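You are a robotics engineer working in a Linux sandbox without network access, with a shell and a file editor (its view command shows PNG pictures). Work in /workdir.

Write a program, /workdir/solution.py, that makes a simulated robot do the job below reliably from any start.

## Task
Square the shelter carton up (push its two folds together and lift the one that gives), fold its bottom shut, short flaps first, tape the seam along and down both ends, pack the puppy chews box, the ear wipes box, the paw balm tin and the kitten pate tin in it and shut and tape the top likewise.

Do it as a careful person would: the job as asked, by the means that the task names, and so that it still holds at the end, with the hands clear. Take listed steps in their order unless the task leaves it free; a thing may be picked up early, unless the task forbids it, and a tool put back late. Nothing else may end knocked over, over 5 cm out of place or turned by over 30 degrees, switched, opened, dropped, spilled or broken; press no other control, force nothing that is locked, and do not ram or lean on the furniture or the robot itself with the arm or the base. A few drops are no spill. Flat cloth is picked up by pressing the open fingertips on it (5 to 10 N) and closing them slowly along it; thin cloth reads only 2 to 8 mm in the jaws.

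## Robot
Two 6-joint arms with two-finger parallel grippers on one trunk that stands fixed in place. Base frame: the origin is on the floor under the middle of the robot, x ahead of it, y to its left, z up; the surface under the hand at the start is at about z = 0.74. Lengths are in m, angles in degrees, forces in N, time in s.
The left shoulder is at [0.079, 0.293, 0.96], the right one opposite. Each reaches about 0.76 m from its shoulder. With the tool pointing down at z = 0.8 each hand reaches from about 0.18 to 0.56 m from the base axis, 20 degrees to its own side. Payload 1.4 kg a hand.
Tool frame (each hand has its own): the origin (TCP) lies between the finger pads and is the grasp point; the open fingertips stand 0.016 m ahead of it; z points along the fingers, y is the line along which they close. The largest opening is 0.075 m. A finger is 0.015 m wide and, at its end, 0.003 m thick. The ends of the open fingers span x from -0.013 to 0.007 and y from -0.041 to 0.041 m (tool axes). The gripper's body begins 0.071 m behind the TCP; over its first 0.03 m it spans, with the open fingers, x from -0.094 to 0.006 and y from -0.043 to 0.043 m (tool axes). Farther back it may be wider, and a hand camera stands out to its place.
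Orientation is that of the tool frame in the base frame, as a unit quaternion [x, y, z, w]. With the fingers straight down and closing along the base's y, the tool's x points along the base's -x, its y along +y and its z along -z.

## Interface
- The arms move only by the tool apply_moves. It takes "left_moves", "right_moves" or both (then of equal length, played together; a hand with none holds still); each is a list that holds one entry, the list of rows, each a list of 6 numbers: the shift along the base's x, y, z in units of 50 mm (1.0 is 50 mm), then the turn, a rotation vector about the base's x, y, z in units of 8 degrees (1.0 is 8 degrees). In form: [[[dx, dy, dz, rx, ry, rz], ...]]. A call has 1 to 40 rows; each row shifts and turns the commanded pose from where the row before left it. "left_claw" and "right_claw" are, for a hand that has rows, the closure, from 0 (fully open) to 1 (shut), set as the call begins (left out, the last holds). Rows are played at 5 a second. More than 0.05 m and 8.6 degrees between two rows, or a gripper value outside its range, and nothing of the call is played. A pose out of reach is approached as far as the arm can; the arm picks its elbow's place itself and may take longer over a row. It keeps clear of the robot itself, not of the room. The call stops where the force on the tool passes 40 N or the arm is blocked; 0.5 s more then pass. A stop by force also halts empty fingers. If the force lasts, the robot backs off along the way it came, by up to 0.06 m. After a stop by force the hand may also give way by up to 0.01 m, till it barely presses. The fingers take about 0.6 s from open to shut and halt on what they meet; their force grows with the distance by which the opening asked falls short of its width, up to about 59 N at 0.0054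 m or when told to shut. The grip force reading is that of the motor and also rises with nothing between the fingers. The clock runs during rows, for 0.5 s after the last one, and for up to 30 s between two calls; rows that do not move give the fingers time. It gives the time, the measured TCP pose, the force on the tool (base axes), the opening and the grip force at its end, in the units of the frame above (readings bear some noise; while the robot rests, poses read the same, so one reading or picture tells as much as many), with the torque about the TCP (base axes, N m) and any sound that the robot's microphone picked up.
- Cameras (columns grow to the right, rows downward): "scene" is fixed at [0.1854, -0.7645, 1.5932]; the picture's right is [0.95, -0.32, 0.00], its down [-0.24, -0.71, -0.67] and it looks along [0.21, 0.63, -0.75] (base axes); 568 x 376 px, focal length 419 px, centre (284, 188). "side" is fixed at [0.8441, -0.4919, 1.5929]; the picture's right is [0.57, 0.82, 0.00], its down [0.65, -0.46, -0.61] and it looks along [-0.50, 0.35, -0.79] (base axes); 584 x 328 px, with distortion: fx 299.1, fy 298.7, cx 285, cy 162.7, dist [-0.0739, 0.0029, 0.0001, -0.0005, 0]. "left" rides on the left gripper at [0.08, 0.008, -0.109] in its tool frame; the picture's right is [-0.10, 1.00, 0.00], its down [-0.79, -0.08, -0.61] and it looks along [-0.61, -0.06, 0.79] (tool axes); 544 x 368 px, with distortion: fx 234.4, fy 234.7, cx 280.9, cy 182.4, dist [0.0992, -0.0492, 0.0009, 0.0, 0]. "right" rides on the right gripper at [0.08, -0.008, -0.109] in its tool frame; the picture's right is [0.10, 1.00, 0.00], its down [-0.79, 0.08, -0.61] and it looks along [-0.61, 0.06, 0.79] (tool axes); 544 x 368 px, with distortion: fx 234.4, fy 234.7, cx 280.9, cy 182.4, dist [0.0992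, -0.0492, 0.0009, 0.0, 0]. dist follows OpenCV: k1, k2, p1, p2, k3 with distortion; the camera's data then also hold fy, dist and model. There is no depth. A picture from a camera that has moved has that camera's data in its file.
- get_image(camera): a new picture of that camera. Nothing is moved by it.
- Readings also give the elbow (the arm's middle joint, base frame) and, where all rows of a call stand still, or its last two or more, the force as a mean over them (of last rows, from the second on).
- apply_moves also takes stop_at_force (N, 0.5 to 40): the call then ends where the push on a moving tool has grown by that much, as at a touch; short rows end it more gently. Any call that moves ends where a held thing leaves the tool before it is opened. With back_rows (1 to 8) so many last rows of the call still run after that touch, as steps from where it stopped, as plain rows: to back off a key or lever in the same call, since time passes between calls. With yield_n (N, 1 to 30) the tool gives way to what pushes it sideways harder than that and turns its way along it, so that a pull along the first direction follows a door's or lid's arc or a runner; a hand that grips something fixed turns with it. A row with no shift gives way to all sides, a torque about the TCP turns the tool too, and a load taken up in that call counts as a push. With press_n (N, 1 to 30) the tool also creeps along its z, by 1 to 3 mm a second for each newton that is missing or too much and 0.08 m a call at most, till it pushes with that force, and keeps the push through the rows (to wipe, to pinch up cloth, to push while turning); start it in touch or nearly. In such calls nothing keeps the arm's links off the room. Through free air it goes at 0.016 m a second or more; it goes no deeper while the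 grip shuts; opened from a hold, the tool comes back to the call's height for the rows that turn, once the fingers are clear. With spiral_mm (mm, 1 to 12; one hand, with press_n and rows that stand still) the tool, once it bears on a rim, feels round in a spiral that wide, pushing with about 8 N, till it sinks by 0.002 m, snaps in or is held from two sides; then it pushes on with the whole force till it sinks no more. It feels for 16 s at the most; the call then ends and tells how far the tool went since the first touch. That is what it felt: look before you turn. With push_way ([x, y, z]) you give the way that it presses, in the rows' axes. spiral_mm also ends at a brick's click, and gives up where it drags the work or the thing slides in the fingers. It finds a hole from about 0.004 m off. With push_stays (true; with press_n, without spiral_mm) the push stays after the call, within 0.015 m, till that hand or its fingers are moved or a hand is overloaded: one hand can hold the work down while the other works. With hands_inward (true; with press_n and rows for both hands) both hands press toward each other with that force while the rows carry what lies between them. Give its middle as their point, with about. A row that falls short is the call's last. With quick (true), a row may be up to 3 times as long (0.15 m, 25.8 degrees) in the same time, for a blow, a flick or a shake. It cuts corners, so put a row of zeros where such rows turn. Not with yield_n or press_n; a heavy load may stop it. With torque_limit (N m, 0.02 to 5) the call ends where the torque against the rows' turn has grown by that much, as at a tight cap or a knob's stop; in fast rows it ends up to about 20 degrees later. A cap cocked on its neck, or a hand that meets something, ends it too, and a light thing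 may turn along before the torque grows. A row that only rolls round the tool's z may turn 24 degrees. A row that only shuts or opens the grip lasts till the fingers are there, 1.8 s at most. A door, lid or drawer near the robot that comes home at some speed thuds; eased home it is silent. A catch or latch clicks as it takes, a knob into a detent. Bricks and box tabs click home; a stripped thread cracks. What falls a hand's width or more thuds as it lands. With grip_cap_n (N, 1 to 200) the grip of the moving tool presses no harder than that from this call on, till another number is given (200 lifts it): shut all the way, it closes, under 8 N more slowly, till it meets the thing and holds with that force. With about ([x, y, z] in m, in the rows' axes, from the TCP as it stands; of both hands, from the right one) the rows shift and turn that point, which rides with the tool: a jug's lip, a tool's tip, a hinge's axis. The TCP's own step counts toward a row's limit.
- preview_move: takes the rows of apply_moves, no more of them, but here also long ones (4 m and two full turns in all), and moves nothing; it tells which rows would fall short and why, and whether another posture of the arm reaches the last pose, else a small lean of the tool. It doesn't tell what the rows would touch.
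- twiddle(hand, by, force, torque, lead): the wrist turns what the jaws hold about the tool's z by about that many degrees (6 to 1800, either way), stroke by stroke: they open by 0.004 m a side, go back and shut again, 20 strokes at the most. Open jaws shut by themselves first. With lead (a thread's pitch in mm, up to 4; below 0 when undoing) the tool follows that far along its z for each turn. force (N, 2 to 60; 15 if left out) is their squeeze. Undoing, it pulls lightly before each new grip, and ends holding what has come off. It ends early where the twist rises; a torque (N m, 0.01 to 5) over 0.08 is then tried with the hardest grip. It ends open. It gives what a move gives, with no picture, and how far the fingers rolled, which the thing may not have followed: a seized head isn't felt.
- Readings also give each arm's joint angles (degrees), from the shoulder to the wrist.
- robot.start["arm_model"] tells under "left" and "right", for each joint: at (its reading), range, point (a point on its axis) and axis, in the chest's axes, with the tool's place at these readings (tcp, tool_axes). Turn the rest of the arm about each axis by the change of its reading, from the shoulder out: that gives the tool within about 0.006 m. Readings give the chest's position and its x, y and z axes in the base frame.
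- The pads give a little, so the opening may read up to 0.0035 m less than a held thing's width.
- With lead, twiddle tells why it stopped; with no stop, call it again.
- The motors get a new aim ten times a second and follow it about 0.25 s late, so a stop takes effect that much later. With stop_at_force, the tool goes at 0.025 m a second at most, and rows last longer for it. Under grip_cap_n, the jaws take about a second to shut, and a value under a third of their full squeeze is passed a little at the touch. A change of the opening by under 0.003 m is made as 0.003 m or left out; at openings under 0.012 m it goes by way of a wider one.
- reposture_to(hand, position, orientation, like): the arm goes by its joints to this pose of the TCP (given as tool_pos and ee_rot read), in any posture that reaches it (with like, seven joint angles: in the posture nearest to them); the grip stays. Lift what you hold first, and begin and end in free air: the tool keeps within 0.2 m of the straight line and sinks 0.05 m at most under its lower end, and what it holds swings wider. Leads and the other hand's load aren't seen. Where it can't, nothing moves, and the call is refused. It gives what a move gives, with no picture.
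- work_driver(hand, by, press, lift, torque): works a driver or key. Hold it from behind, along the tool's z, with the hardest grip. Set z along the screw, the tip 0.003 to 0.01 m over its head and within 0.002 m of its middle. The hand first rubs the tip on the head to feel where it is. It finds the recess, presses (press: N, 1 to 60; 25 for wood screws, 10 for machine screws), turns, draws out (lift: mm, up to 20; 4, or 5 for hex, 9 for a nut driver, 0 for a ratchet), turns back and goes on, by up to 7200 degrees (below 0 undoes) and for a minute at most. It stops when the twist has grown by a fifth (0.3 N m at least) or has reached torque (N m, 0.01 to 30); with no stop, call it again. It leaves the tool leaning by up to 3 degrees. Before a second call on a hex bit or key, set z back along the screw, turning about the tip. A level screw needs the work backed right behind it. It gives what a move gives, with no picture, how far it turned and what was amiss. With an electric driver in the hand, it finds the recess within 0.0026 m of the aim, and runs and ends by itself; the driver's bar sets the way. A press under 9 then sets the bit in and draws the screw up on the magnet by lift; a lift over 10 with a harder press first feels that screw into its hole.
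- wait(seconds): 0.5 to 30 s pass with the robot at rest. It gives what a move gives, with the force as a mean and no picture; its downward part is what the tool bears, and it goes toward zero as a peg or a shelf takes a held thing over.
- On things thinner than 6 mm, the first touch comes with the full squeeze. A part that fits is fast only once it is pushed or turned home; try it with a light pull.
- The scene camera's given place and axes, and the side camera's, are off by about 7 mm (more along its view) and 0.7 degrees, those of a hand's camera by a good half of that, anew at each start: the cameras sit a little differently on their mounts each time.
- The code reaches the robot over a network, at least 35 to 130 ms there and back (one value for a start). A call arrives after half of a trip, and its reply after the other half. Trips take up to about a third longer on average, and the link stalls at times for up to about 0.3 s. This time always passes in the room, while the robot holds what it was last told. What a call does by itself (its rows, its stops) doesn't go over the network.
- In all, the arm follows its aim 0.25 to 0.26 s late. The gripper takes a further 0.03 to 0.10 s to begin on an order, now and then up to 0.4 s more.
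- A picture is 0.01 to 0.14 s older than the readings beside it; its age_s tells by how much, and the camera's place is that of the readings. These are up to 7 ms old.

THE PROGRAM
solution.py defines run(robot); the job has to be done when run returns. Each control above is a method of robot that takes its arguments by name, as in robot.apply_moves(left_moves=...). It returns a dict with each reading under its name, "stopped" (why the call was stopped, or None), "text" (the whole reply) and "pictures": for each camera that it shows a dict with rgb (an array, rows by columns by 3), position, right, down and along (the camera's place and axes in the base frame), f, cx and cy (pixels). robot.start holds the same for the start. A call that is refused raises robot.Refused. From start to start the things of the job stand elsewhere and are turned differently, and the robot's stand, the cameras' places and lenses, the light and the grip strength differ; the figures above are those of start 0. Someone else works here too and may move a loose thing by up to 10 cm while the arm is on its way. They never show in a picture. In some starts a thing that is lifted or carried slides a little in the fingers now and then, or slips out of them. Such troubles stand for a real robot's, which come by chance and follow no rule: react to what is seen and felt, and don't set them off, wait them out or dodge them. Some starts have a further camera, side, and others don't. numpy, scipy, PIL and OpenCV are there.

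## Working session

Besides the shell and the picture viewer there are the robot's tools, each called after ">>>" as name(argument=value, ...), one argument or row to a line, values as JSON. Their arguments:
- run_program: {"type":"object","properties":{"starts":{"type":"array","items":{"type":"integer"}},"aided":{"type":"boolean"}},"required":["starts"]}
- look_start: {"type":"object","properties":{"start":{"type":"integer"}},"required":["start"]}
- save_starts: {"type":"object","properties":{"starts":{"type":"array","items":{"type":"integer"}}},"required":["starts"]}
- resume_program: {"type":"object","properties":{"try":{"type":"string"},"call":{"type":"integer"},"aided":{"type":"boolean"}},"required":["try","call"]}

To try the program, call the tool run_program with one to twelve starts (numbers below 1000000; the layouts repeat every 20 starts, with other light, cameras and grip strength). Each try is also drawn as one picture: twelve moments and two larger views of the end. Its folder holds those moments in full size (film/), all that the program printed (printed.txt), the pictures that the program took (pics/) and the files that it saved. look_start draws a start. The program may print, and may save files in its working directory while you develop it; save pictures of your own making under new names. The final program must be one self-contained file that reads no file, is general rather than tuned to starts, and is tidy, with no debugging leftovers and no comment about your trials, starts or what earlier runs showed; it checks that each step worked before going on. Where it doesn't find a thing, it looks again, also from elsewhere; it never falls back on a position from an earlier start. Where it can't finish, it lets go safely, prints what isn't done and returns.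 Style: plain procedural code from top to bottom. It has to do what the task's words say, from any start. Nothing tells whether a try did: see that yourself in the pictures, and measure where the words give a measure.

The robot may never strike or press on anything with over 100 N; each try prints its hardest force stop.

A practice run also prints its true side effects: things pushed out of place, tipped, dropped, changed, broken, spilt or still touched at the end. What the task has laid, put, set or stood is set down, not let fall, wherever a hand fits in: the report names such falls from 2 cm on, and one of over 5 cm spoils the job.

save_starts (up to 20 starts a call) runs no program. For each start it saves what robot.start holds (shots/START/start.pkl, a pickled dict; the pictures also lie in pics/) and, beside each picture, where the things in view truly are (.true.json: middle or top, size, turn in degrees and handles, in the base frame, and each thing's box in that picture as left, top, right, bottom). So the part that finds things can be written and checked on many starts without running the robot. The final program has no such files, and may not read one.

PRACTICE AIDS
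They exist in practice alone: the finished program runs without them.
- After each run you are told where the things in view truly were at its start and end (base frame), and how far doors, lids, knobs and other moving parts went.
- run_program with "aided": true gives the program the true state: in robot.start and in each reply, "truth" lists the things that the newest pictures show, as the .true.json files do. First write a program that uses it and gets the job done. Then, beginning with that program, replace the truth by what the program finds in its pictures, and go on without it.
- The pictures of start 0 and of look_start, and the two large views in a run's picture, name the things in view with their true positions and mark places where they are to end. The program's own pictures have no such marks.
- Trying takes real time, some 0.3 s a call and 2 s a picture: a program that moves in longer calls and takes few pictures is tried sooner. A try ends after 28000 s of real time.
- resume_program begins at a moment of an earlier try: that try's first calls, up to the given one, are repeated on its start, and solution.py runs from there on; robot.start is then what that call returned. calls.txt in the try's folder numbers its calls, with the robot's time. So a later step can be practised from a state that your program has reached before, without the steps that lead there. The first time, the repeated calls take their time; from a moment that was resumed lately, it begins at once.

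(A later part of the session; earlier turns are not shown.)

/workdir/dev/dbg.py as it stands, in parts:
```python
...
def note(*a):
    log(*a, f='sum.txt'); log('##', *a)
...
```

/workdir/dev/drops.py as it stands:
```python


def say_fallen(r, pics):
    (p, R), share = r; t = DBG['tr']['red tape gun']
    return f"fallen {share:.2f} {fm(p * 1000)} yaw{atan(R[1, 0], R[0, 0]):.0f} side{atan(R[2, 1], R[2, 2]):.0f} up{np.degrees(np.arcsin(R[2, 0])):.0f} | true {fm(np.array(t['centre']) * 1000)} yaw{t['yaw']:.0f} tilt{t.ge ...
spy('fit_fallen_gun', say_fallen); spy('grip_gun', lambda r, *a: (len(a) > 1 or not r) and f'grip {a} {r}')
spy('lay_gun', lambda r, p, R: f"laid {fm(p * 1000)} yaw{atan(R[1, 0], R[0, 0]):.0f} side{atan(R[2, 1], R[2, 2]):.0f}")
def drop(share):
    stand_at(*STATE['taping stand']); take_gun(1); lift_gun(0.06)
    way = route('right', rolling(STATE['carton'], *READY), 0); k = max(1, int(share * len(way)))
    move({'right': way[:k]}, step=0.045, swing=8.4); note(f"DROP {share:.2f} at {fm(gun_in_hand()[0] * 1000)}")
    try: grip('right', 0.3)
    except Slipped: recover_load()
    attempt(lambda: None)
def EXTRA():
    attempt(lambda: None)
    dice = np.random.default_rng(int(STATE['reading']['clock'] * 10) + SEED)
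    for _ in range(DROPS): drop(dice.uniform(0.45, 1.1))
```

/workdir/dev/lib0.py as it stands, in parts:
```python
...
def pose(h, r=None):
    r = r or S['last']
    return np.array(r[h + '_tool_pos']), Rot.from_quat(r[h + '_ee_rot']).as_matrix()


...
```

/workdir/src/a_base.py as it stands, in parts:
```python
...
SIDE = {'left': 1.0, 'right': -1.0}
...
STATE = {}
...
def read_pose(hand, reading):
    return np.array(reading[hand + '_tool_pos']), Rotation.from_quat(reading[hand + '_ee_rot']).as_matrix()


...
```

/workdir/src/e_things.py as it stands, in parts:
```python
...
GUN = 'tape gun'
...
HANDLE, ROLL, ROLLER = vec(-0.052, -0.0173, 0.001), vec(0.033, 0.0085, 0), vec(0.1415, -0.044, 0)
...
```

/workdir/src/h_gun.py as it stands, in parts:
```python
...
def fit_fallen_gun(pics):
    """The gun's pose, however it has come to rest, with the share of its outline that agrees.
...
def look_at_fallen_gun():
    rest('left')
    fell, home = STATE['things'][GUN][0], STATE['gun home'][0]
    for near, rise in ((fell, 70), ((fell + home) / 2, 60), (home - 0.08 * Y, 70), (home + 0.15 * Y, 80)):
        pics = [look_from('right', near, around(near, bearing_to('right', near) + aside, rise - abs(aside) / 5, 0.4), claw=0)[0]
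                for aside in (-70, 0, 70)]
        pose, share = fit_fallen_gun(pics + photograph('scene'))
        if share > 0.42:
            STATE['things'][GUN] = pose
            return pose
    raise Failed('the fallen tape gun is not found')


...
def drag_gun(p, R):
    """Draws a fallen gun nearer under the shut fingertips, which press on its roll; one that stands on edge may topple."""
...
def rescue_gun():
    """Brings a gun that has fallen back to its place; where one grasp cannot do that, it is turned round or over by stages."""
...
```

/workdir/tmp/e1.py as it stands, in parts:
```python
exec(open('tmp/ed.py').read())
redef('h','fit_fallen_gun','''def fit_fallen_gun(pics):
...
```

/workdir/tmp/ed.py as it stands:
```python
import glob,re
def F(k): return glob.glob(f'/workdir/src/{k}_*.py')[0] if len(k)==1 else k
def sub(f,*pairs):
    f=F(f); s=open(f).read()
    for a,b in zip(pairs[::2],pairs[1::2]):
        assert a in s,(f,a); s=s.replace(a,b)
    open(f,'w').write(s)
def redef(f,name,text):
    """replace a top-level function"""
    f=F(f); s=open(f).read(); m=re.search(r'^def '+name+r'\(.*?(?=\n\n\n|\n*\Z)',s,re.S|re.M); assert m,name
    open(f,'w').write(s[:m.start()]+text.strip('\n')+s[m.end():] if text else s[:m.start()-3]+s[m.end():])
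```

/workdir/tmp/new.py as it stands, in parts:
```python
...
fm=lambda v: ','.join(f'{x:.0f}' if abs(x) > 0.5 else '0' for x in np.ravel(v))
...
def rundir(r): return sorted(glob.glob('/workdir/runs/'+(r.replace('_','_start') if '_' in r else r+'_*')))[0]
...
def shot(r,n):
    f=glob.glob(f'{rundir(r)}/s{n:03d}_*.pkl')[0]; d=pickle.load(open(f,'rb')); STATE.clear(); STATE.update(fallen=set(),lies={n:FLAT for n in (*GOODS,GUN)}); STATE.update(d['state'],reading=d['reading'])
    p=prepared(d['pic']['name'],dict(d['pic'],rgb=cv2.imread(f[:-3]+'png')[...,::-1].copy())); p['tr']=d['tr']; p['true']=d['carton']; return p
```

>>> resume_program(
  try="103_start605",
  call=465,
  aided=true,
)

```text
start 605: the program ran to its end; ended at 1135 s after 81 calls; force stops 0; side effects: none; picture: runs/105_start605/film.png
truly, at the start (base frame, m): shelter carton middle [0.391, -0.176, 0.742], turned -95.0 degrees; puppy chews box middle [0.329, 0.032, 0.757], turned 178.0 degrees; shelter carton inside top [0.347, -0.172, 0.818], turned -95.0 degrees; ear wipes box middle [0.45, 0.142, 0.753], turned -89.0 degrees; paw balm tin middle [0.562, 0.003, 0.755], turned 87.0 degrees; kitten pate tin middle [0.532, 0.102, 0.757], turned 172.0 degrees; keeper cap middle [0.372, 0.438, 0.749], turned -102.0 degrees; treat tube middle [0.337, 0.3, 0.781], turned -92.0 degrees; shelter carton front bottom flap middle [0.303, -0.169, 0.742], turned to 0.0 degrees (shut 90.0, open 0.0); shelter carton left bottom flap middle [0.31, -0.134, 0.748], turned to 0.0 degrees (shut 90.0, open 0.0); shelter carton left wall middle [0.394, -0.141, 0.748], turned to 2.0 degrees (shut 90.0, open 0.0); shelter carton back bottom flap middle [0.29, -0.318, 0.751], turned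 to 0.0 degrees (shut 90.0, open 0.0); shelter carton back wall middle [0.378, -0.326, 0.751], turned to 178.0 degrees (shut 90.0, open 0.0); treat tube middle [0.446, 0.286, 0.781], turned -89.0 degrees; shelter carton front top flap middle [0.48, -0.184, 0.742], turned to 0.0 degrees (shut 90.0, open 0.0); shelter carton left top flap middle [0.479, -0.149, 0.748], turned to 0.0 degrees (shut 90.0, open 0.0)
truly, at the end (base frame, m): shelter carton middle [0.475, -0.137, 0.792], turned -53.0 degrees; shelter carton left top flap middle [0.37, -0.124, 0.839], turned to 90.5 degrees (shut 90.0, open 0.0); shelter carton left wall middle [0.347, -0.093, 0.792], turned to 89.4 degrees (shut 90.0, open 0.0); shelter carton back top flap middle [0.383, -0.207, 0.843], turned to 90.3 degrees (shut 90.0, open 0.0); shelter carton front top flap middle [0.444, -0.159, 0.843], turned to 90.4 degrees (shut 90.0, open 0.0); shelter carton back wall middle [0.352, -0.229, 0.792], turned to 90.6 degrees (shut 90.0, open 0.0); shelter carton right top flap middle [0.457, -0.242, 0.839], turned to 90.8 degrees (shut 90.0, open 0.0); shelter carton right wall middle [0.48, -0.273, 0.792], turned to 89.4 degrees (shut 90.0, open 0.0); red tape gun middle [0.377, -0.583, 0.769], turned 1.0 degrees; treat tube middle [0.337, 0.3, 0.781], turned -92.0 degrees; treat tube middle [0.446, 0.286, 0.781], turned -89.0 degrees; wiring chart middle [0.686, -0.15, 0.873], turned 85.0 degrees
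truly, parts that move: shelter carton front bottom flap turns from 90 (shut) to 0 (open) degrees: 0 at the start, 0 to 0 on the way, 0 at the end; shelter carton left bottom flap turns from 90 (shut) to 0 (open) degrees: 0 at the start, 0 to 0 on the way, 0 at the end; shelter carton left wall turns from 90 (shut) to 0 (open) degrees: 2 at the start, 2 to 89.4 on the way, 89.4 at the end; shelter carton back bottom flap turns from 90 (shut) to 0 (open) degrees: 0 at the start, 0 to 0 on the way, 0 at the end; shelter carton back wall turns from 90 (shut) to 0 (open) degrees: 178 at the start, 90.6 to 178 on the way, 90.6 at the end; shelter carton front top flap turns from 90 (shut) to 0 (open) degrees: 0 at the start, 0 to 90.4 on the way, 90.4 at the end; shelter carton left top flap turns from 90 (shut) to 0 (open) degrees: 0 at the start, 0 to 90.5 on the way, 90.5 at the end; shelter carton back top flap turns from 90 (shut) to 0 (open) degrees: 90.3 at the start, 90.3 to 90.3 on the way, 90.3 at the end
```

```bash
cd /workdir; cut -c1-200 runs/105_start605/sum.txt
```

```text
[19@465]   477 fallen 0.46 396,-538,764 yaw120 side-177 up4 | true 398,-535,767 yaw122 tilt176
   482 grip (1, -7, -180) True
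   *488 lay_gun tape moved 20,22,-11
   488 laid 399,-551,805 yaw-139 side-108
   498 fallen 0.69 417,-511,789 yaw-135 side-82 up22 | true 419,-504,789 yaw-136 tilt90
   502 grip (-1, -7, -90) True
   *508 lay_gun tape moved -40,-18,-11
   508 laid 399,-543,793 yaw-79 side-27
   515 fallen 0.63 354,-568,771 yaw-79 side-0 up1 | true 357,-560,769 yaw-79 tilt0
   519 grip (-1, 25, 0) True
   525 laid 379,-614,769 yaw11 side-0
[20@533]   543 laid 379,-583,769 yaw1 side-0
END @546 t1135
```

```bash
cd /workdir && cp -r src bak/src_20
cat > tmp/fg4.py <<'E'
exec(open('/workdir/tmp/new.py').read())
class Done(Exception): pass
def grip_gun(*s): raise Done(f'grip {s}')
def travel(h,pose,claw=None): pass
def rest(h): pass
def move(w,**k): raise Done('drag '+' '.join(fm(p*1000) for p,_ in w['right'])+' z '+fm(w['right'][0][1][:,2]*100))
for r,n in (('093_415',207),('094_415',258),('096_420',347),('096_425',287),('096_426',209),('096_422',194),('095_415',263)):
    ns=[int(os.path.basename(f)[1:4]) for f in sorted(glob.glob(rundir(r)+'/s[0-9]*.pkl'))]; ns=[k for k in ns if k<=n][-4:]
    pics=[shot(r,k) for k in ns]; pose=fit_fallen_gun(pics)[0]; STATE['things'][GUN]=pose; look_at_fallen_gun=lambda: pose
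    try: rescue_gun()
    except (Done,Failed) as e: print(r,fm(pose[0]*1000),e)
E
time python3 tmp/fg4.py
```

```text
093_415 440,-610,773 grip (1, -21, 0)
094_415 445,-551,793 grip (1, -43, -90)
096_420 478,-517,772 drag 455,-493,819 452,-495,813 355,-491,813 367,-491,819 367,-491,857 z 0,0,-100
096_425 442,-628,788 grip (1, -43, -90)
096_426 401,-627,770 drag 418,-598,820 418,-594,813 291,-419,815 297,-428,820 297,-428,858 z 0,0,-100
096_422 504,-509,794 grip (1, -21, -90)
095_415 430,-631,780 grip (1, -43, -90)
real	1m9.198s
user	1m42.648s
sys	0m2.867s
```

```bash
cd /workdir && cat > dev/x_drag.py <<'E'

def EXTRA():
    STATE['aim'] = {hand: read_pose(hand, STATE['reading']) for hand in SIDE}; STATE['doubt'] = {hand: 1 for hand in SIDE}
    p, R = look_at_fallen_gun(); home, axes = STATE['gun home']; note(f"hub {fm((p + R @ ROLL) * 1000)} to {fm((home + axes @ ROLL - 0.06 * STATE['inward']) * 1000)}")
    drag_gun(p, R); p, R = look_at_fallen_gun(); note(f"hub {fm((p + R @ ROLL) * 1000)}")
E
python3 build.py 20 dev/drops.py dev/x_drag.py from=103_605 step=19 first=99
```

```text
resume 103_start605 call 465
```

>>> resume_program(
  try="103_start605",
  call=465,
  aided=true,
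)

```text
start 605: the program ran to its end; ended at 1018 s after 26 calls; force stops 0; side effects: none; picture: runs/106_start605/film.png
truly, at the start (base frame, m): shelter carton middle [0.391, -0.176, 0.742], turned -95.0 degrees; puppy chews box middle [0.329, 0.032, 0.757], turned 178.0 degrees; shelter carton inside top [0.347, -0.172, 0.818], turned -95.0 degrees; ear wipes box middle [0.45, 0.142, 0.753], turned -89.0 degrees; paw balm tin middle [0.562, 0.003, 0.755], turned 87.0 degrees; kitten pate tin middle [0.532, 0.102, 0.757], turned 172.0 degrees; keeper cap middle [0.372, 0.438, 0.749], turned -102.0 degrees; treat tube middle [0.337, 0.3, 0.781], turned -92.0 degrees; shelter carton front bottom flap middle [0.303, -0.169, 0.742], turned to 0.0 degrees (shut 90.0, open 0.0); shelter carton left bottom flap middle [0.31, -0.134, 0.748], turned to 0.0 degrees (shut 90.0, open 0.0); shelter carton left wall middle [0.394, -0.141, 0.748], turned to 2.0 degrees (shut 90.0, open 0.0); shelter carton back bottom flap middle [0.29, -0.318, 0.751], turned to 0.0 degrees (shut 90.0, open 0.0); shelter carton back wall middle [0.378, -0.326, 0.751], turned to 178.0 degrees (shut 90.0, open 0.0); treat tube middle [0.446, 0.286, 0.781], turned -89.0 degrees; shelter carton front top flap middle [0.48, -0.184, 0.742], turned to 0.0 degrees (shut 90.0, open 0.0); shelter carton left top flap middle [0.479, -0.149, 0.748], turned to 0.0 degrees (shut 90.0, open 0.0)
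truly, at the end (base frame, m): shelter carton middle [0.475, -0.137, 0.792], turned -53.0 degrees; red tape gun middle [0.373, -0.587, 0.767], turned 124.0 degrees; keeper cap middle [0.372, 0.438, 0.749], turned -102.0 degrees; treat tube middle [0.337, 0.3, 0.781], turned -92.0 degrees; forked post middle [0.403, 0.77, 0.749], turned -1.0 degrees; spinner base middle [0.518, 0.531, 0.756], turned -95.0 degrees; shelter carton back wall middle [0.352, -0.229, 0.792], turned to 90.6 degrees (shut 90.0, open 0.0); treat tube middle [0.446, 0.286, 0.781], turned -89.0 degrees; shelter carton right top flap middle [0.457, -0.242, 0.839], turned to 90.8 degrees (shut 90.0, open 0.0); shelter carton back top flap middle [0.383, -0.207, 0.843], turned to 90.3 degrees (shut 90.0, open 0.0)
truly, parts that move: shelter carton front bottom flap turns from 90 (shut) to 0 (open) degrees: 0 at the start, 0 to 0 on the way, 0 at the end; shelter carton left bottom flap turns from 90 (shut) to 0 (open) degrees: 0 at the start, 0 to 0 on the way, 0 at the end; shelter carton left wall turns from 90 (shut) to 0 (open) degrees: 2 at the start, 2 to 89.4 on the way, 89.4 at the end; shelter carton back bottom flap turns from 90 (shut) to 0 (open) degrees: 0 at the start, 0 to 0 on the way, 0 at the end; shelter carton back wall turns from 90 (shut) to 0 (open) degrees: 178 at the start, 90.6 to 178 on the way, 90.6 at the end; shelter carton front top flap turns from 90 (shut) to 0 (open) degrees: 0 at the start, 0 to 90.4 on the way, 90.4 at the end; shelter carton left top flap turns from 90 (shut) to 0 (open) degrees: 0 at the start, 0 to 90.5 on the way, 90.5 at the end; shelter carton back top flap turns from 90 (shut) to 0 (open) degrees: 90.3 at the start, 90.3 to 90.3 on the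 way, 90.3 at the end
```

```bash
cd /workdir; cut -c1-200 runs/106_start605/sum.txt
```

```text
   477 fallen 0.46 396,-538,764 yaw120 side-177 up4 | true 398,-535,767 yaw122 tilt176
hub 387,-505,766 to 352,-569,769
   *481 drag tape moved -25,-52,0
   491 fallen 0.42 369,-590,767 yaw122 side-177 up5 | true 373,-587,767 yaw124 tilt175
hub 359,-557,769
END @491 t1018
```

```bash
cd /workdir && python3 - <<'E'
exec(open('tmp/ed.py').read())
sub('h',"share > 0.42","share > 0.4")
E
rm -rf bak/src_20; cp -r src bak/src_20; python3 build.py 20
```

```text
(no output)
```

>>> run_program(
  starts=[608,621,610,611,612,613,614,615,616,617,618,619],
  aided=true,
)

```text
start 608: the program ran to its end; ended at 1195 s after 542 calls; force stops 0; side effects: none; picture: runs/107_start608/film.png
truly, at the start (base frame, m): shelter carton middle [0.333, -0.142, 0.742], turned -89.0 degrees; puppy chews box middle [0.199, 0.058, 0.757], turned 163.0 degrees; shelter carton inside top [0.288, -0.143, 0.818], turned -89.0 degrees; ear wipes box middle [0.359, 0.176, 0.753], turned 116.0 degrees; paw balm tin middle [0.311, 0.051, 0.755], turned -9.0 degrees; kitten pate tin middle [0.407, 0.045, 0.757], turned -16.0 degrees; shelter carton left wall middle [0.332, -0.107, 0.748], turned to 2.0 degrees (shut 90.0, open 0.0); shelter carton left bottom flap middle [0.248, -0.109, 0.748], turned to 0.0 degrees (shut 90.0, open 0.0); shelter carton front bottom flap middle [0.244, -0.144, 0.742], turned to 0.0 degrees (shut 90.0, open 0.0); shelter carton left top flap middle [0.417, -0.105, 0.748], turned to 0.0 degrees (shut 90.0, open 0.0); shelter carton front top flap middle [0.422, -0.14, 0.742], turned to 0.0 degrees (shut 90.0, open 0.0); shelter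 carton back wall middle [0.336, -0.292, 0.751], turned to 178.0 degrees (shut 90.0, open 0.0); shelter carton back bottom flap middle [0.247, -0.294, 0.751], turned to 0.0 degrees (shut 90.0, open 0.0); shelter carton back top flap middle [0.425, -0.29, 0.751], turned to 0.0 degrees (shut 90.0, open 0.0); treat tube middle [0.322, 0.353, 0.781], turned -82.0 degrees; treat tube middle [0.432, 0.336, 0.781], turned -96.0 degrees
truly, at the end (base frame, m): shelter carton middle [0.43, -0.171, 0.792], turned -60.0 degrees; ear wipes box middle [0.424, -0.23, 0.76], turned 36.0 degrees; kitten pate tin middle [0.361, -0.244, 0.763], turned 116.0 degrees; shelter carton left top flap middle [0.328, -0.146, 0.839], turned to 90.0 degrees (shut 90.0, open 0.0); shelter carton left wall middle [0.309, -0.113, 0.792], turned to 89.4 degrees (shut 90.0, open 0.0); shelter carton back top flap middle [0.331, -0.23, 0.843], turned to 90.3 degrees (shut 90.0, open 0.0); shelter carton front top flap middle [0.397, -0.19, 0.843], turned to 90.3 degrees (shut 90.0, open 0.0); shelter carton left bottom flap middle [0.328, -0.146, 0.745], turned to 89.7 degrees (shut 90.0, open 0.0); shelter carton back wall middle [0.298, -0.249, 0.792], turned to 90.6 degrees (shut 90.0, open 0.0); shelter carton right top flap middle [0.4, -0.274, 0.839], turned to 90.0 degrees (shut 90.0, open 0.0); shelter carton back bottom flap middle [0.331, -0.23, 0.742], turned to 90.0 degrees (shut 90.0, open 0.0); shelter carton front bottom flap middle [0.397, -0.19, 0.742], turned to 90.0 degrees (shut 90.0, open 0.0); shelter carton right wall middle [0.419, -0.307, 0.792], turned to 89.4 degrees (shut 90.0, open 0.0); red tape gun middle [0.346, -0.495, 0.769], turned 20.0 degrees; wiring chart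 middle [0.613, -0.05, 0.873], turned 90.0 degrees
truly, parts that move: shelter carton left wall turns from 90 (shut) to 0 (open) degrees: 2 at the start, 2 to 135 on the way, 89.4 at the end; shelter carton left bottom flap turns from 90 (shut) to 0 (open) degrees: 0 at the start, 0 to 154.9 on the way, 89.7 at the end; shelter carton front bottom flap turns from 90 (shut) to 0 (open) degrees: 0 at the start, 0 to 90.4 on the way, 90 at the end; shelter carton left top flap turns from 90 (shut) to 0 (open) degrees: 0 at the start, -3.4 to 138.7 on the way, 90 at the end; shelter carton front top flap turns from 90 (shut) to 0 (open) degrees: 0 at the start, -2.6 to 90.4 on the way, 90.3 at the end; shelter carton back wall turns from 90 (shut) to 0 (open) degrees: 178 at the start, 45 to 178 on the way, 90.6 at the end; shelter carton back bottom flap turns from 90 (shut) to 0 (open) degrees: 0 at the start, 0 to 90.4 on the way, 90 at the end; shelter carton back top flap turns from 90 (shut) to 0 (open) degrees: 0 at the start, -0.2 to 90.4 on the way, 90.3 at the end

start 621: the program ran to its end; ended at 1223 s after 565 calls; force stops 0; side effects: none; picture: runs/107_start621/film.png
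truly, at the start (base frame, m): shelter carton middle [0.35, -0.124, 0.742], turned -125.0 degrees; puppy chews box middle [0.606, -0.095, 0.757], turned 137.0 degrees; shelter carton inside top [0.313, -0.099, 0.818], turned -125.0 degrees; ear wipes box middle [0.547, 0.02, 0.753], turned -105.0 degrees; paw balm tin middle [0.468, 0.097, 0.755], turned 69.0 degrees; kitten pate tin middle [0.505, -0.274, 0.757], turned 88.0 degrees; shelter carton back wall middle [0.264, -0.247, 0.751], turned to 178.0 degrees (shut 90.0, open 0.0); shelter carton back top flap middle [0.337, -0.298, 0.751], turned to 0.0 degrees (shut 90.0, open 0.0); shelter carton back bottom flap middle [0.191, -0.196, 0.751], turned to 0.0 degrees (shut 90.0, open 0.0); shelter carton front top flap middle [0.423, -0.175, 0.742], turned to 0.0 degrees (shut 90.0, open 0.0); shelter carton left wall middle [0.37, -0.095, 0.748], turned to 2.0 degrees (shut 90.0, open 0.0); shelter carton left top flap middle [0.44, -0.144, 0.748], turned to 0.0 degrees (shut 90.0, open 0.0); shelter carton front bottom flap middle [0.277, -0.073, 0.742], turned to 0.0 degrees (shut 90.0, open 0.0); shelter carton left bottom flap middle [0.3, -0.047, 0.748], turned to 0.0 degrees (shut 90.0, open 0.0); treat tube middle [0.58, 0.176, 0.781], turned -127.0 degrees; wiring chart middle [0.607, -0.393, 0.873], turned 50.0 degrees
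truly, at the end (base frame, m): shelter carton middle [0.432, -0.116, 0.792], turned -55.0 degrees; puppy chews box middle [0.382, -0.111, 0.764], turned -145.0 degrees; shelter carton inside top [0.369, -0.159, 0.748], turned -55.0 degrees; ear wipes box middle [0.437, -0.168, 0.76], turned -145.0 degrees; paw balm tin middle [0.324, -0.15, 0.762], turned 137.0 degrees; kitten pate tin middle [0.366, -0.19, 0.763], turned 32.0 degrees; shelter carton left top flap middle [0.327, -0.099, 0.839], turned to 90.0 degrees (shut 90.0, open 0.0); shelter carton left wall middle [0.305, -0.068, 0.792], turned to 89.5 degrees (shut 90.0, open 0.0); shelter carton back top flap middle [0.337, -0.182, 0.843], turned to 90.3 degrees (shut 90.0, open 0.0); shelter carton front top flap middle [0.4, -0.137, 0.843], turned to 90.3 degrees (shut 90.0, open 0.0); shelter carton left bottom flap middle [0.327, -0.099, 0.745], turned to 89.7 degrees (shut 90.0, open 0.0); shelter carton back wall middle [0.306, -0.204, 0.792], turned to 90.5 degrees (shut 90.0, open 0.0); shelter carton right top flap middle [0.411, -0.221, 0.839], turned to 90.0 degrees (shut 90.0, open 0.0); leaflet middle [0.379, -0.662, 0.873], turned -130.0 degrees; red tape gun middle [0.131, -0.515, 0.769], turned -19.0 degrees; shelter carton right wall middle [0.432, -0.252, 0.792], turned to 89.5 degrees (shut 90.0, open 0.0)
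truly, parts that move: shelter carton back wall turns from 90 (shut) to 0 (open) degrees: 178 at the start, 45 to 178 on the way, 90.5 at the end; shelter carton back top flap turns from 90 (shut) to 0 (open) degrees: 0 at the start, -0.1 to 90.4 on the way, 90.3 at the end; shelter carton back bottom flap turns from 90 (shut) to 0 (open) degrees: 0 at the start, 0 to 90.3 on the way, 90 at the end; shelter carton front top flap turns from 90 (shut) to 0 (open) degrees: 0 at the start, -0.3 to 90.4 on the way, 90.3 at the end; shelter carton left wall turns from 90 (shut) to 0 (open) degrees: 2 at the start, 2 to 135 on the way, 89.5 at the end; shelter carton left top flap turns from 90 (shut) to 0 (open) degrees: 0 at the start, -2.3 to 138.6 on the way, 90 at the end; shelter carton front bottom flap turns from 90 (shut) to 0 (open) degrees: 0 at the start, 0 to 90.4 on the way, 90.1 at the end; shelter carton left bottom flap turns from 90 (shut) to 0 (open) degrees: 0 at the start, 0 to 155.9 on the way, 89.7 at the end

start 610: the program ran to its end; ended at 1064 s after 508 calls; force stops 0; side effects: none; picture: runs/107_start610/film.png
truly, at the start (base frame, m): shelter carton middle [0.384, -0.157, 0.742], turned -81.0 degrees; puppy chews box middle [0.389, 0.061, 0.757], turned 21.0 degrees; shelter carton inside top [0.34, -0.164, 0.818], turned -81.0 degrees; ear wipes box middle [0.523, 0.121, 0.753], turned 15.0 degrees; paw balm tin middle [0.397, 0.189, 0.755], turned -70.0 degrees; kitten pate tin middle [0.554, -0.003, 0.757], turned -165.0 degrees; shelter carton back wall middle [0.407, -0.305, 0.751], turned to 178.0 degrees (shut 90.0, open 0.0); shelter carton back bottom flap middle [0.319, -0.319, 0.751], turned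 to 0.0 degrees (shut 90.0, open 0.0); shelter carton front bottom flap middle [0.297, -0.171, 0.742], turned to 0.0 degrees (shut 90.0, open 0.0); shelter carton left wall middle [0.379, -0.122, 0.748], turned to 2.0 degrees (shut 90.0, open 0.0); shelter carton left bottom flap middle [0.295, -0.135, 0.748], turned to 0.0 degrees (shut 90.0, open 0.0); shelter carton right wall middle [0.412, -0.34, 0.744], turned to 2.0 degrees (shut 90.0, open 0.0); shelter carton right bottom flap middle [0.328, -0.353, 0.744], turned to -0.0 degrees (shut 90.0, open 0.0); shelter carton back top flap middle [0.495, -0.292, 0.751], turned to 0.0 degrees (shut 90.0, open 0.0); shelter carton front top flap middle [0.472, -0.144, 0.742], turned to 0.0 degrees (shut 90.0, open 0.0); shelter carton left top flap middle [0.463, -0.11, 0.748], turned to 0.0 degrees (shut 90.0, open 0.0)
truly, at the end (base frame, m): shelter carton middle [0.475, -0.14, 0.792], turned -54.0 degrees; puppy chews box middle [0.42, -0.124, 0.764], turned -149.0 degrees; shelter carton inside top [0.413, -0.185, 0.748], turned -54.0 degrees; ear wipes box middle [0.472, -0.19, 0.76], turned 34.0 degrees; paw balm tin middle [0.373, -0.177, 0.761], turned 177.0 degrees; kitten pate tin middle [0.412, -0.218, 0.763], turned 45.0 degrees; shelter carton left top flap middle [0.37, -0.126, 0.839], turned to 90.0 degrees (shut 90.0, open 0.0); shelter carton left wall middle [0.347, -0.095, 0.792], turned to 89.4 degrees (shut 90.0, open 0.0); shelter carton back top flap middle [0.382, -0.209, 0.843], turned to 90.3 degrees (shut 90.0, open 0.0); shelter carton front top flap middle [0.444, -0.162, 0.843], turned to 90.3 degrees (shut 90.0, open 0.0); shelter carton left bottom flap middle [0.37, -0.126, 0.745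], turned to 89.7 degrees (shut 90.0, open 0.0); shelter carton back wall middle [0.351, -0.231, 0.792], turned to 90.6 degrees (shut 90.0, open 0.0); shelter carton back bottom flap middle [0.382, -0.209, 0.742], turned to 90.0 degrees (shut 90.0, open 0.0); shelter carton front bottom flap middle [0.444, -0.162, 0.742], turned to 90.0 degrees (shut 90.0, open 0.0); shelter carton right wall middle [0.479, -0.276, 0.792], turned to 89.4 degrees (shut 90.0, open 0.0); red tape gun middle [0.432, -0.512, 0.769], turned 14.0 degrees
truly, parts that move: shelter carton back wall turns from 90 (shut) to 0 (open) degrees: 178 at the start, 45 to 178 on the way, 90.6 at the end; shelter carton back bottom flap turns from 90 (shut) to 0 (open) degrees: 0 at the start, -1.5 to 90.3 on the way, 90 at the end; shelter carton front bottom flap turns from 90 (shut) to 0 (open) degrees: 0 at the start, -1.5 to 90.4 on the way, 90 at the end; shelter carton left wall turns from 90 (shut) to 0 (open) degrees: 2 at the start, 2 to 135 on the way, 89.4 at the end; shelter carton left bottom flap turns from 90 (shut) to 0 (open) degrees: 0 at the start, 0 to 156.2 on the way, 89.7 at the end; shelter carton right wall turns from 90 (shut) to 0 (open) degrees: 2 at the start, 2 to 135 on the way, 89.4 at the end; shelter carton right bottom flap turns from 90 (shut) to 0 (open) degrees: -0 at the start, -0 to 154.2 on the way, 89.8 at the end; shelter carton back top flap turns from 90 (shut) to 0 (open) degrees: 0 at the start, -0.2 to 90.4 on the way, 90.3 at the end

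start 611: the program ran to its end; ended at 1104 s after 523 calls; force stops 0; side effects: none; picture: runs/107_start611/film.png
truly, at the start (base frame, m): shelter carton middle [0.423, -0.143, 0.742], turned -91.0 degrees; puppy chews box middle [0.387, 0.04, 0.757], turned -52.0 degrees; shelter carton inside top [0.379, -0.142, 0.818], turned -91.0 degrees; ear wipes box middle [0.555, 0.145, 0.753], turned 108.0 degrees; paw balm tin middle [0.421, 0.172, 0.755], turned 9.0 degrees; kitten pate tin middle [0.517, 0.038, 0.757], turned -133.0 degrees; keeper cap middle [0.403, 0.5, 0.749], turned -99.0 degrees; treat tube middle [0.376, 0.361, 0.781], turned -89.0 degrees; treat tube middle [0.485, 0.353, 0.781], turned -86.0 degrees; shelter carton left bottom flap middle [0.339, -0.106, 0.748], turned to 0.0 degrees (shut 90.0, open 0.0); shelter carton front bottom flap middle [0.334, -0.141, 0.742], turned to 0.0 degrees (shut 90.0, open 0.0); shelter carton back bottom flap middle [0.331, -0.291, 0.751], turned to 0.0 degrees (shut 90.0, open 0.0); spinner base middle [0.543, 0.601, 0.756], turned -92.0 degrees; shelter carton left wall middle [0.424, -0.108, 0.748], turned to 2.0 degrees (shut 90.0, open 0.0); shelter carton right bottom flap middle [0.335, -0.326, 0.744], turned to -0.0 degrees (shut 90.0, open 0.0); shelter carton back wall middle [0.42, -0.293, 0.751], turned to 178.0 degrees (shut 90.0, open 0.0)
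truly, at the end (base frame, m): shelter carton middle [0.474, -0.141, 0.792], turned -52.0 degrees; puppy chews box middle [0.415, -0.119, 0.764], turned -147.0 degrees; shelter carton inside top [0.414, -0.188, 0.748], turned -52.0 degrees; ear wipes box middle [0.473, -0.19, 0.76], turned 39.0 degrees; paw balm tin middle [0.369, -0.176, 0.762], turned 85.0 degrees; kitten pate tin middle [0.416, -0.221, 0.763], turned -58.0 degrees; shelter carton left top flap middle [0.369, -0.131, 0.839], turned to 90.0 degrees (shut 90.0, open 0.0); shelter carton left wall middle [0.345, -0.101, 0.792], turned to 89.4 degrees (shut 90.0, open 0.0); shelter carton back top flap middle [0.384, -0.213, 0.843], turned to 90.3 degrees (shut 90.0, open 0.0); shelter carton front top flap middle [0.444, -0.165, 0.843], turned to 90.3 degrees (shut 90.0, open 0.0); shelter carton left bottom flap middle [0.369, -0.131, 0.745], turned to 89.7 degrees (shut 90.0, open 0.0); shelter carton back wall middle [0.354, -0.237, 0.792], turned to 90.6 degrees (shut 90.0, open 0.0); shelter carton right top flap middle [0.459, -0.247, 0.839], turned to 90.0 degrees (shut 90.0, open 0.0); shelter carton back bottom flap middle [0.384, -0.213, 0.742], turned to 90.0 degrees (shut 90.0, open 0.0); shelter carton front bottom flap middle [0.444, -0.165, 0.742], turned to 90.0 degrees (shut 90.0, open 0.0); shelter carton right wall middle [0.483, -0.277, 0.792], turned to 89.4 degrees (shut 90.0, open 0.0)
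truly, parts that move: shelter carton left bottom flap turns from 90 (shut) to 0 (open) degrees: 0 at the start, 0 to 154.5 on the way, 89.7 at the end; shelter carton front bottom flap turns from 90 (shut) to 0 (open) degrees: 0 at the start, 0 to 90.3 on the way, 90 at the end; shelter carton back bottom flap turns from 90 (shut) to 0 (open) degrees: 0 at the start, 0 to 90.3 on the way, 90 at the end; shelter carton left wall turns from 90 (shut) to 0 (open) degrees: 2 at the start, 2 to 135 on the way, 89.4 at the end; shelter carton right bottom flap turns from 90 (shut) to 0 (open) degrees: -0 at the start, -0 to 154.3 on the way, 89.7 at the end; shelter carton back wall turns from 90 (shut) to 0 (open) degrees: 178 at the start, 45 to 178 on the way, 90.6 at the end; shelter carton right wall turns from 90 (shut) to 0 (open) degrees: 2 at the start, 2 to 135 on the way, 89.4 at the end; shelter carton left top flap turns from 90 (shut) to 0 (open) degrees: 0 at the start, -1.5 to 138.6 on the way, 90 at the end

start 612: the program ran to its end; ended at 1171 s after 526 calls; force stops 0; side effects: none; picture: runs/107_start612/film.png
truly, at the start (base frame, m): shelter carton middle [0.483, -0.15, 0.742], turned -98.0 degrees; puppy chews box middle [0.399, 0.021, 0.757], turned -103.0 degrees; shelter carton inside top [0.439, -0.143, 0.818], turned -98.0 degrees; ear wipes box middle [0.539, 0.104, 0.753], turned 135.0 degrees; paw balm tin middle [0.563, 0.212, 0.755], turned 3.0 degrees; kitten pate tin middle [0.629, 0.002, 0.757], turned 51.0 degrees; shelter carton front bottom flap middle [0.395, -0.137, 0.742], turned to 0.0 degrees (shut 90.0, open 0.0); shelter carton left bottom flap middle [0.404, -0.103, 0.748], turned to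 0.0 degrees (shut 90.0, open 0.0); treat tube middle [0.462, 0.337, 0.781], turned -91.0 degrees; shelter carton back bottom flap middle [0.374, -0.285, 0.751], turned to 0.0 degrees (shut 90.0, open 0.0); keeper cap middle [0.494, 0.476, 0.749], turned -101.0 degrees; shelter carton right bottom flap middle [0.373, -0.32, 0.744], turned to -0.0 degrees (shut 90.0, open 0.0); shelter carton left wall middle [0.488, -0.115, 0.748], turned to 2.0 degrees (shut 90.0, open 0.0); shelter carton back wall middle [0.462, -0.298, 0.751], turned to 178.0 degrees (shut 90.0, open 0.0); shelter carton right wall middle [0.457, -0.333, 0.744], turned to 2.0 degrees (shut 90.0, open 0.0); treat tube middle [0.571, 0.325, 0.781], turned -88.0 degrees
truly, at the end (base frame, m): shelter carton middle [0.507, -0.138, 0.792], turned -51.0 degrees; puppy chews box middle [0.456, -0.126, 0.764], turned 34.0 degrees; shelter carton inside top [0.447, -0.186, 0.748], turned -51.0 degrees; ear wipes box middle [0.504, -0.191, 0.76], turned -148.0 degrees; paw balm tin middle [0.408, -0.179, 0.761], turned -123.0 degrees; kitten pate tin middle [0.448, -0.218, 0.763], turned 10.0 degrees; shelter carton left top flap middle [0.401, -0.129, 0.839], turned to 90.2 degrees (shut 90.0, open 0.0); shelter carton left wall middle [0.377, -0.099, 0.792], turned to 89.6 degrees (shut 90.0, open 0.0); shelter carton back top flap middle [0.417, -0.211, 0.843], turned to 90.3 degrees (shut 90.0, open 0.0); shelter carton front top flap middle [0.477, -0.162, 0.843], turned to 90.3 degrees (shut 90.0, open 0.0); shelter carton left bottom flap middle [0.401, -0.129, 0.745], turned to 89.7 degrees (shut 90.0, open 0.0); shelter carton back wall middle [0.387, -0.235, 0.792], turned to 90.4 degrees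 (shut 90.0, open 0.0); shelter carton right top flap middle [0.493, -0.244, 0.839], turned to 90.5 degrees (shut 90.0, open 0.0); shelter carton back bottom flap middle [0.417, -0.211, 0.742], turned to 90.0 degrees (shut 90.0, open 0.0); shelter carton front bottom flap middle [0.477, -0.162, 0.742], turned to 90.0 degrees (shut 90.0, open 0.0); shelter carton right wall middle [0.517, -0.273, 0.792], turned to 89.6 degrees (shut 90.0, open 0.0)
truly, parts that move: shelter carton front bottom flap turns from 90 (shut) to 0 (open) degrees: 0 at the start, -1.5 to 90.4 on the way, 90 at the end; shelter carton left bottom flap turns from 90 (shut) to 0 (open) degrees: 0 at the start, 0 to 155 on the way, 89.7 at the end; shelter carton back bottom flap turns from 90 (shut) to 0 (open) degrees: 0 at the start, -1.5 to 90.3 on the way, 90 at the end; shelter carton right bottom flap turns from 90 (shut) to 0 (open) degrees: -0 at the start, -0 to 153.4 on the way, 89.7 at the end; shelter carton left wall turns from 90 (shut) to 0 (open) degrees: 2 at the start, 2 to 135 on the way, 89.6 at the end; shelter carton back wall turns from 90 (shut) to 0 (open) degrees: 178 at the start, 45 to 178 on the way, 90.4 at the end; shelter carton right wall turns from 90 (shut) to 0 (open) degrees: 2 at the start, 2 to 135 on the way, 89.6 at the end; shelter carton left top flap turns from 90 (shut) to 0 (open) degrees: 0 at the start, -0.7 to 138.6 on the way, 90.2 at the end

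start 613: the program ran to its end; ended at 1023 s after 479 calls; force stops 0; side effects: none; picture: runs/107_start613/film.png
truly, at the start (base frame, m): shelter carton middle [0.405, -0.136, 0.742], turned -86.0 degrees; puppy chews box middle [0.353, 0.031, 0.757], turned -100.0 degrees; shelter carton inside top [0.361, -0.139, 0.818], turned -86.0 degrees; ear wipes box middle [0.434, 0.219, 0.753], turned -98.0 degrees; paw balm tin middle [0.369, 0.136, 0.755], turned 14.0 degrees; kitten pate tin middle [0.464, 0.13, 0.757], turned -68.0 degrees; shelter carton left bottom flap middle [0.318, -0.107, 0.748], turned to 0.0 degrees (shut 90.0, open 0.0); shelter carton front bottom flap middle [0.317, -0.142, 0.742], turned to 0.0 degrees (shut 90.0, open 0.0); keeper cap middle [0.291, 0.468, 0.749], turned -93.0 degrees; treat tube middle [0.278, 0.326, 0.781], turned -83.0 degrees; shelter carton left wall middle [0.403, -0.101, 0.748], turned to 2.0 degrees (shut 90.0, open 0.0); treat tube middle [0.388, 0.329, 0.781], turned -80.0 degrees; shelter carton back bottom flap middle [0.327, -0.292, 0.751], turned to 0.0 degrees (shut 90.0, open 0.0); shelter carton back wall middle [0.415, -0.286, 0.751], turned to 178.0 degrees (shut 90.0, open 0.0); shelter carton left top flap middle [0.487, -0.095, 0.748], turned to 0.0 degrees (shut 90.0, open 0.0); shelter carton front top flap middle [0.494, -0.13, 0.742], turned to 0.0 degrees (shut 90.0, open 0.0)
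truly, at the end (base frame, m): shelter carton middle [0.475, -0.134, 0.792], turned -53.0 degrees; puppy chews box middle [0.417, -0.118, 0.764], turned 32.0 degrees; shelter carton inside top [0.414, -0.181, 0.748], turned -53.0 degrees; ear wipes box middle [0.469, -0.19, 0.76], turned -144.0 degrees; paw balm tin middle [0.37, -0.174, 0.762], turned 42.0 degrees; kitten pate tin middle [0.414, -0.216, 0.763], turned 5.0 degrees; shelter carton left top flap middle [0.37, -0.122, 0.839], turned to 90.0 degrees (shut 90.0, open 0.0); shelter carton left wall middle [0.347, -0.092, 0.792], turned to 89.6 degrees (shut 90.0, open 0.0); shelter carton back top flap middle [0.383, -0.205, 0.843], turned to 90.3 degrees (shut 90.0, open 0.0); shelter carton front top flap middle [0.445, -0.157, 0.843], turned to 90.3 degrees (shut 90.0, open 0.0); shelter carton left bottom flap middle [0.37, -0.122, 0.745], turned to 89.7 degrees (shut 90.0, open 0.0); shelter carton back wall middle [0.353, -0.228, 0.792], turned to 90.4 degrees (shut 90.0, open 0.0); shelter carton right top flap middle [0.458, -0.24, 0.839], turned to 90.0 degrees (shut 90.0, open 0.0); shelter carton back bottom flap middle [0.383, -0.205, 0.742], turned to 90.0 degrees (shut 90.0, open 0.0); shelter carton front bottom flap middle [0.445, -0.157, 0.742], turned to 90.0 degrees (shut 90.0, open 0.0); shelter carton right wall middle [0.481, -0.27, 0.792], turned to 89.6 degrees (shut 90.0, open 0.0)
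truly, parts that move: shelter carton left bottom flap turns from 90 (shut) to 0 (open) degrees: 0 at the start, 0 to 155.4 on the way, 89.7 at the end; shelter carton front bottom flap turns from 90 (shut) to 0 (open) degrees: 0 at the start, -1 to 90.4 on the way, 90 at the end; shelter carton left wall turns from 90 (shut) to 0 (open) degrees: 2 at the start, 2 to 135 on the way, 89.6 at the end; shelter carton back bottom flap turns from 90 (shut) to 0 (open) degrees: 0 at the start, -1.3 to 90.3 on the way, 90 at the end; shelter carton back wall turns from 90 (shut) to 0 (open) degrees: 178 at the start, 45 to 178 on the way, 90.4 at the end; shelter carton left top flap turns from 90 (shut) to 0 (open) degrees: 0 at the start, 0 to 138.6 on the way, 90 at the end; shelter carton front top flap turns from 90 (shut) to 0 (open) degrees: 0 at the start, -0.6 to 90.3 on the way, 90.3 at the end; shelter carton right wall turns from 90 (shut) to 0 (open) degrees: 2 at the start, 2 to 135 on the way, 89.6 at the end

start 614: the program ran to its end; ended at 1051 s after 491 calls; force stops 0; side effects: none; picture: runs/107_start614/film.png
truly, at the start (base frame, m): shelter carton middle [0.397, -0.105, 0.742], turned -80.0 degrees; puppy chews box middle [0.446, 0.09, 0.757], turned 119.0 degrees; shelter carton inside top [0.354, -0.113, 0.818], turned -80.0 degrees; ear wipes box middle [0.577, 0.186, 0.753], turned -6.0 degrees; paw balm tin middle [0.317, 0.159, 0.755], turned 174.0 degrees; kitten pate tin middle [0.437, 0.245, 0.757], turned 30.0 degrees; shelter carton front bottom flap middle [0.31, -0.12, 0.742], turned to 0.0 degrees (shut 90.0, open 0.0); shelter carton left bottom flap middle [0.308, -0.085, 0.748], turned to 0.0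 degrees (shut 90.0, open 0.0); shelter carton back bottom flap middle [0.336, -0.268, 0.751], turned to 0.0 degrees (shut 90.0, open 0.0); shelter carton back wall middle [0.423, -0.253, 0.751], turned to 178.0 degrees (shut 90.0, open 0.0); shelter carton left wall middle [0.391, -0.07, 0.748], turned to 2.0 degrees (shut 90.0, open 0.0); treat tube middle [0.326, 0.371, 0.781], turned -80.0 degrees; shelter carton right bottom flap middle [0.346, -0.302, 0.744], turned to -0.0 degrees (shut 90.0, open 0.0); shelter carton right wall middle [0.43, -0.287, 0.744], turned to 2.0 degrees (shut 90.0, open 0.0); shelter carton front top flap middle [0.485, -0.09, 0.742], turned to 0.0 degrees (shut 90.0, open 0.0); shelter carton left top flap middle [0.475, -0.056, 0.748], turned to 0.0 degrees (shut 90.0, open 0.0)
truly, at the end (base frame, m): shelter carton middle [0.474, -0.138, 0.792], turned -53.0 degrees; puppy chews box middle [0.416, -0.118, 0.764], turned 34.0 degrees; shelter carton inside top [0.413, -0.184, 0.748], turned -53.0 degrees; ear wipes box middle [0.469, -0.185, 0.76], turned -139.0 degrees; paw balm tin middle [0.371, -0.171, 0.762], turned 164.0 degrees; kitten pate tin middle [0.419, -0.218, 0.763], turned 108.0 degrees; shelter carton left top flap middle [0.369, -0.126, 0.839], turned to 90.9 degrees (shut 90.0, open 0.0); shelter carton left wall middle [0.346, -0.096, 0.792], turned to 89.3 degrees (shut 90.0, open 0.0); shelter carton back top flap middle [0.383, -0.209, 0.843], turned to 90.4 degrees (shut 90.0, open 0.0); shelter carton front top flap middle [0.443, -0.161, 0.843], turned to 90.4 degrees (shut 90.0, open 0.0); shelter carton left bottom flap middle [0.369, -0.126, 0.745], turned to 89.7 degrees (shut 90.0, open 0.0);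 shelter carton back wall middle [0.352, -0.232, 0.792], turned to 90.7 degrees (shut 90.0, open 0.0); shelter carton right top flap middle [0.457, -0.244, 0.838], turned to 91.4 degrees (shut 90.0, open 0.0); shelter carton back bottom flap middle [0.383, -0.209, 0.742], turned to 90.0 degrees (shut 90.0, open 0.0); shelter carton front bottom flap middle [0.443, -0.161, 0.742], turned to 90.0 degrees (shut 90.0, open 0.0); shelter carton right wall middle [0.48, -0.275, 0.792], turned to 89.3 degrees (shut 90.0, open 0.0)
truly, parts that move: shelter carton front bottom flap turns from 90 (shut) to 0 (open) degrees: 0 at the start, 0 to 90.4 on the way, 90 at the end; shelter carton left bottom flap turns from 90 (shut) to 0 (open) degrees: 0 at the start, 0 to 154.9 on the way, 89.7 at the end; shelter carton back bottom flap turns from 90 (shut) to 0 (open) degrees: 0 at the start, 0 to 90.3 on the way, 90 at the end; shelter carton back wall turns from 90 (shut) to 0 (open) degrees: 178 at the start, 45 to 178 on the way, 90.7 at the end; shelter carton left wall turns from 90 (shut) to 0 (open) degrees: 2 at the start, 2 to 135 on the way, 89.3 at the end; shelter carton right bottom flap turns from 90 (shut) to 0 (open) degrees: -0 at the start, -0 to 155.3 on the way, 89.7 at the end; shelter carton right wall turns from 90 (shut) to 0 (open) degrees: 2 at the start, 2 to 135 on the way, 89.3 at the end; shelter carton front top flap turns from 90 (shut) to 0 (open) degrees: 0 at the start, -0.5 to 90.4 on the way, 90.4 at the end

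start 615: the program ran to its end; ended at 1054 s after 497 calls; force stops 0; side effects: none; picture: runs/107_start615/film.png
truly, at the start (base frame, m): shelter carton middle [0.409, -0.147, 0.742], turned -88.0 degrees; puppy chews box middle [0.287, 0.169, 0.757], turned -158.0 degrees; shelter carton inside top [0.365, -0.148, 0.818], turned -88.0 degrees; ear wipes box middle [0.516, 0.163, 0.753], turned -35.0 degrees; paw balm tin middle [0.499, 0.043, 0.755], turned 37.0 degrees; kitten pate tin middle [0.392, 0.021, 0.757], turned 95.0 degrees; shelter carton left bottom flap middle [0.323, -0.115, 0.748], turned to 0.0 degrees (shut 90.0, open 0.0); shelter carton front bottom flap middle [0.321, -0.15, 0.742], turned to 0.0 degrees (shut 90.0, open 0.0); shelter carton left wall middle [0.408, -0.112, 0.748], turned to 2.0 degrees (shut 90.0, open 0.0); shelter carton back bottom flap middle [0.326, -0.3, 0.751], turned to 0.0 degrees (shut 90.0, open 0.0); shelter carton back wall middle [0.415, -0.297, 0.751], turned to 178.0 degrees (shut 90.0, open 0.0); shelter carton left top flap middle [0.493, -0.109, 0.748], turned to 0.0 degrees (shut 90.0, open 0.0); shelter carton front top flap middle [0.498, -0.144, 0.742], turned to 0.0 degrees (shut 90.0, open 0.0); shelter carton back top flap middle [0.503, -0.294, 0.751], turned to 0.0 degrees (shut 90.0, open 0.0); treat tube middle [0.302, 0.325, 0.781], turned -88.0 degrees; treat tube middle [0.412, 0.319, 0.781], turned -85.0 degrees
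truly, at the end (base frame, m): shelter carton middle [0.474, -0.138, 0.792], turned -53.0 degrees; puppy chews box middle [0.42, -0.117, 0.764], turned -143.0 degrees; shelter carton inside top [0.413, -0.185, 0.748], turned -53.0 degrees; ear wipes box middle [0.479, -0.197, 0.76], turned -142.0 degrees; paw balm tin middle [0.375, -0.173, 0.762], turned 128.0 degrees; kitten pate tin middle [0.417, -0.214, 0.763], turned -48.0 degrees; shelter carton left top flap middle [0.368, -0.127, 0.839], turned to 90.0 degrees (shut 90.0, open 0.0); shelter carton left wall middle [0.345, -0.096, 0.792], turned to 89.8 degrees (shut 90.0, open 0.0); shelter carton back top flap middle [0.382, -0.209, 0.843], turned to 90.3 degrees (shut 90.0, open 0.0); shelter carton front top flap middle [0.443, -0.161, 0.843], turned to 90.3 degrees (shut 90.0, open 0.0); shelter carton left bottom flap middle [0.368, -0.127, 0.745], turned to 89.7 degrees (shut 90.0, open 0.0); shelter carton back wall middle [0.352, -0.232, 0.792], turned to 90.2 degrees (shut 90.0, open 0.0); shelter carton right top flap middle [0.458, -0.244, 0.839], turned to 90.0 degrees (shut 90.0, open 0.0); shelter carton back bottom flap middle [0.382, -0.209, 0.742], turned to 90.0 degrees (shut 90.0, open 0.0); shelter carton front bottom flap middle [0.443, -0.161, 0.742], turned to 90.0 degrees (shut 90.0, open 0.0); shelter carton right wall middle [0.481, -0.274, 0.792], turned to 89.8 degrees (shut 90.0, open 0.0)
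truly, parts that move: shelter carton left bottom flap turns from 90 (shut) to 0 (open) degrees: 0 at the start, 0 to 155.5 on the way, 89.7 at the end; shelter carton front bottom flap turns from 90 (shut) to 0 (open) degrees: 0 at the start, -1.5 to 90.3 on the way, 90 at the end; shelter carton left wall turns from 90 (shut) to 0 (open) degrees: 2 at the start, 2 to 135 on the way, 89.8 at the end; shelter carton back bottom flap turns from 90 (shut) to 0 (open) degrees: 0 at the start, -1.5 to 90.3 on the way, 90 at the end; shelter carton back wall turns from 90 (shut) to 0 (open) degrees: 178 at the start, 45 to 178 on the way, 90.2 at the end; shelter carton left top flap turns from 90 (shut) to 0 (open) degrees: 0 at the start, -2.2 to 138.6 on the way, 90 at the end; shelter carton front top flap turns from 90 (shut) to 0 (open) degrees: 0 at the start, -0.5 to 90.3 on the way, 90.3 at the end; shelter carton back top flap turns from 90 (shut) to 0 (open) degrees: 0 at the start, 0 to 90.3 on the way, 90.3 at the end

start 616: the program ran to its end; ended at 1101 s after 501 calls; force stops 0; side effects: none; picture: runs/107_start616/film.png
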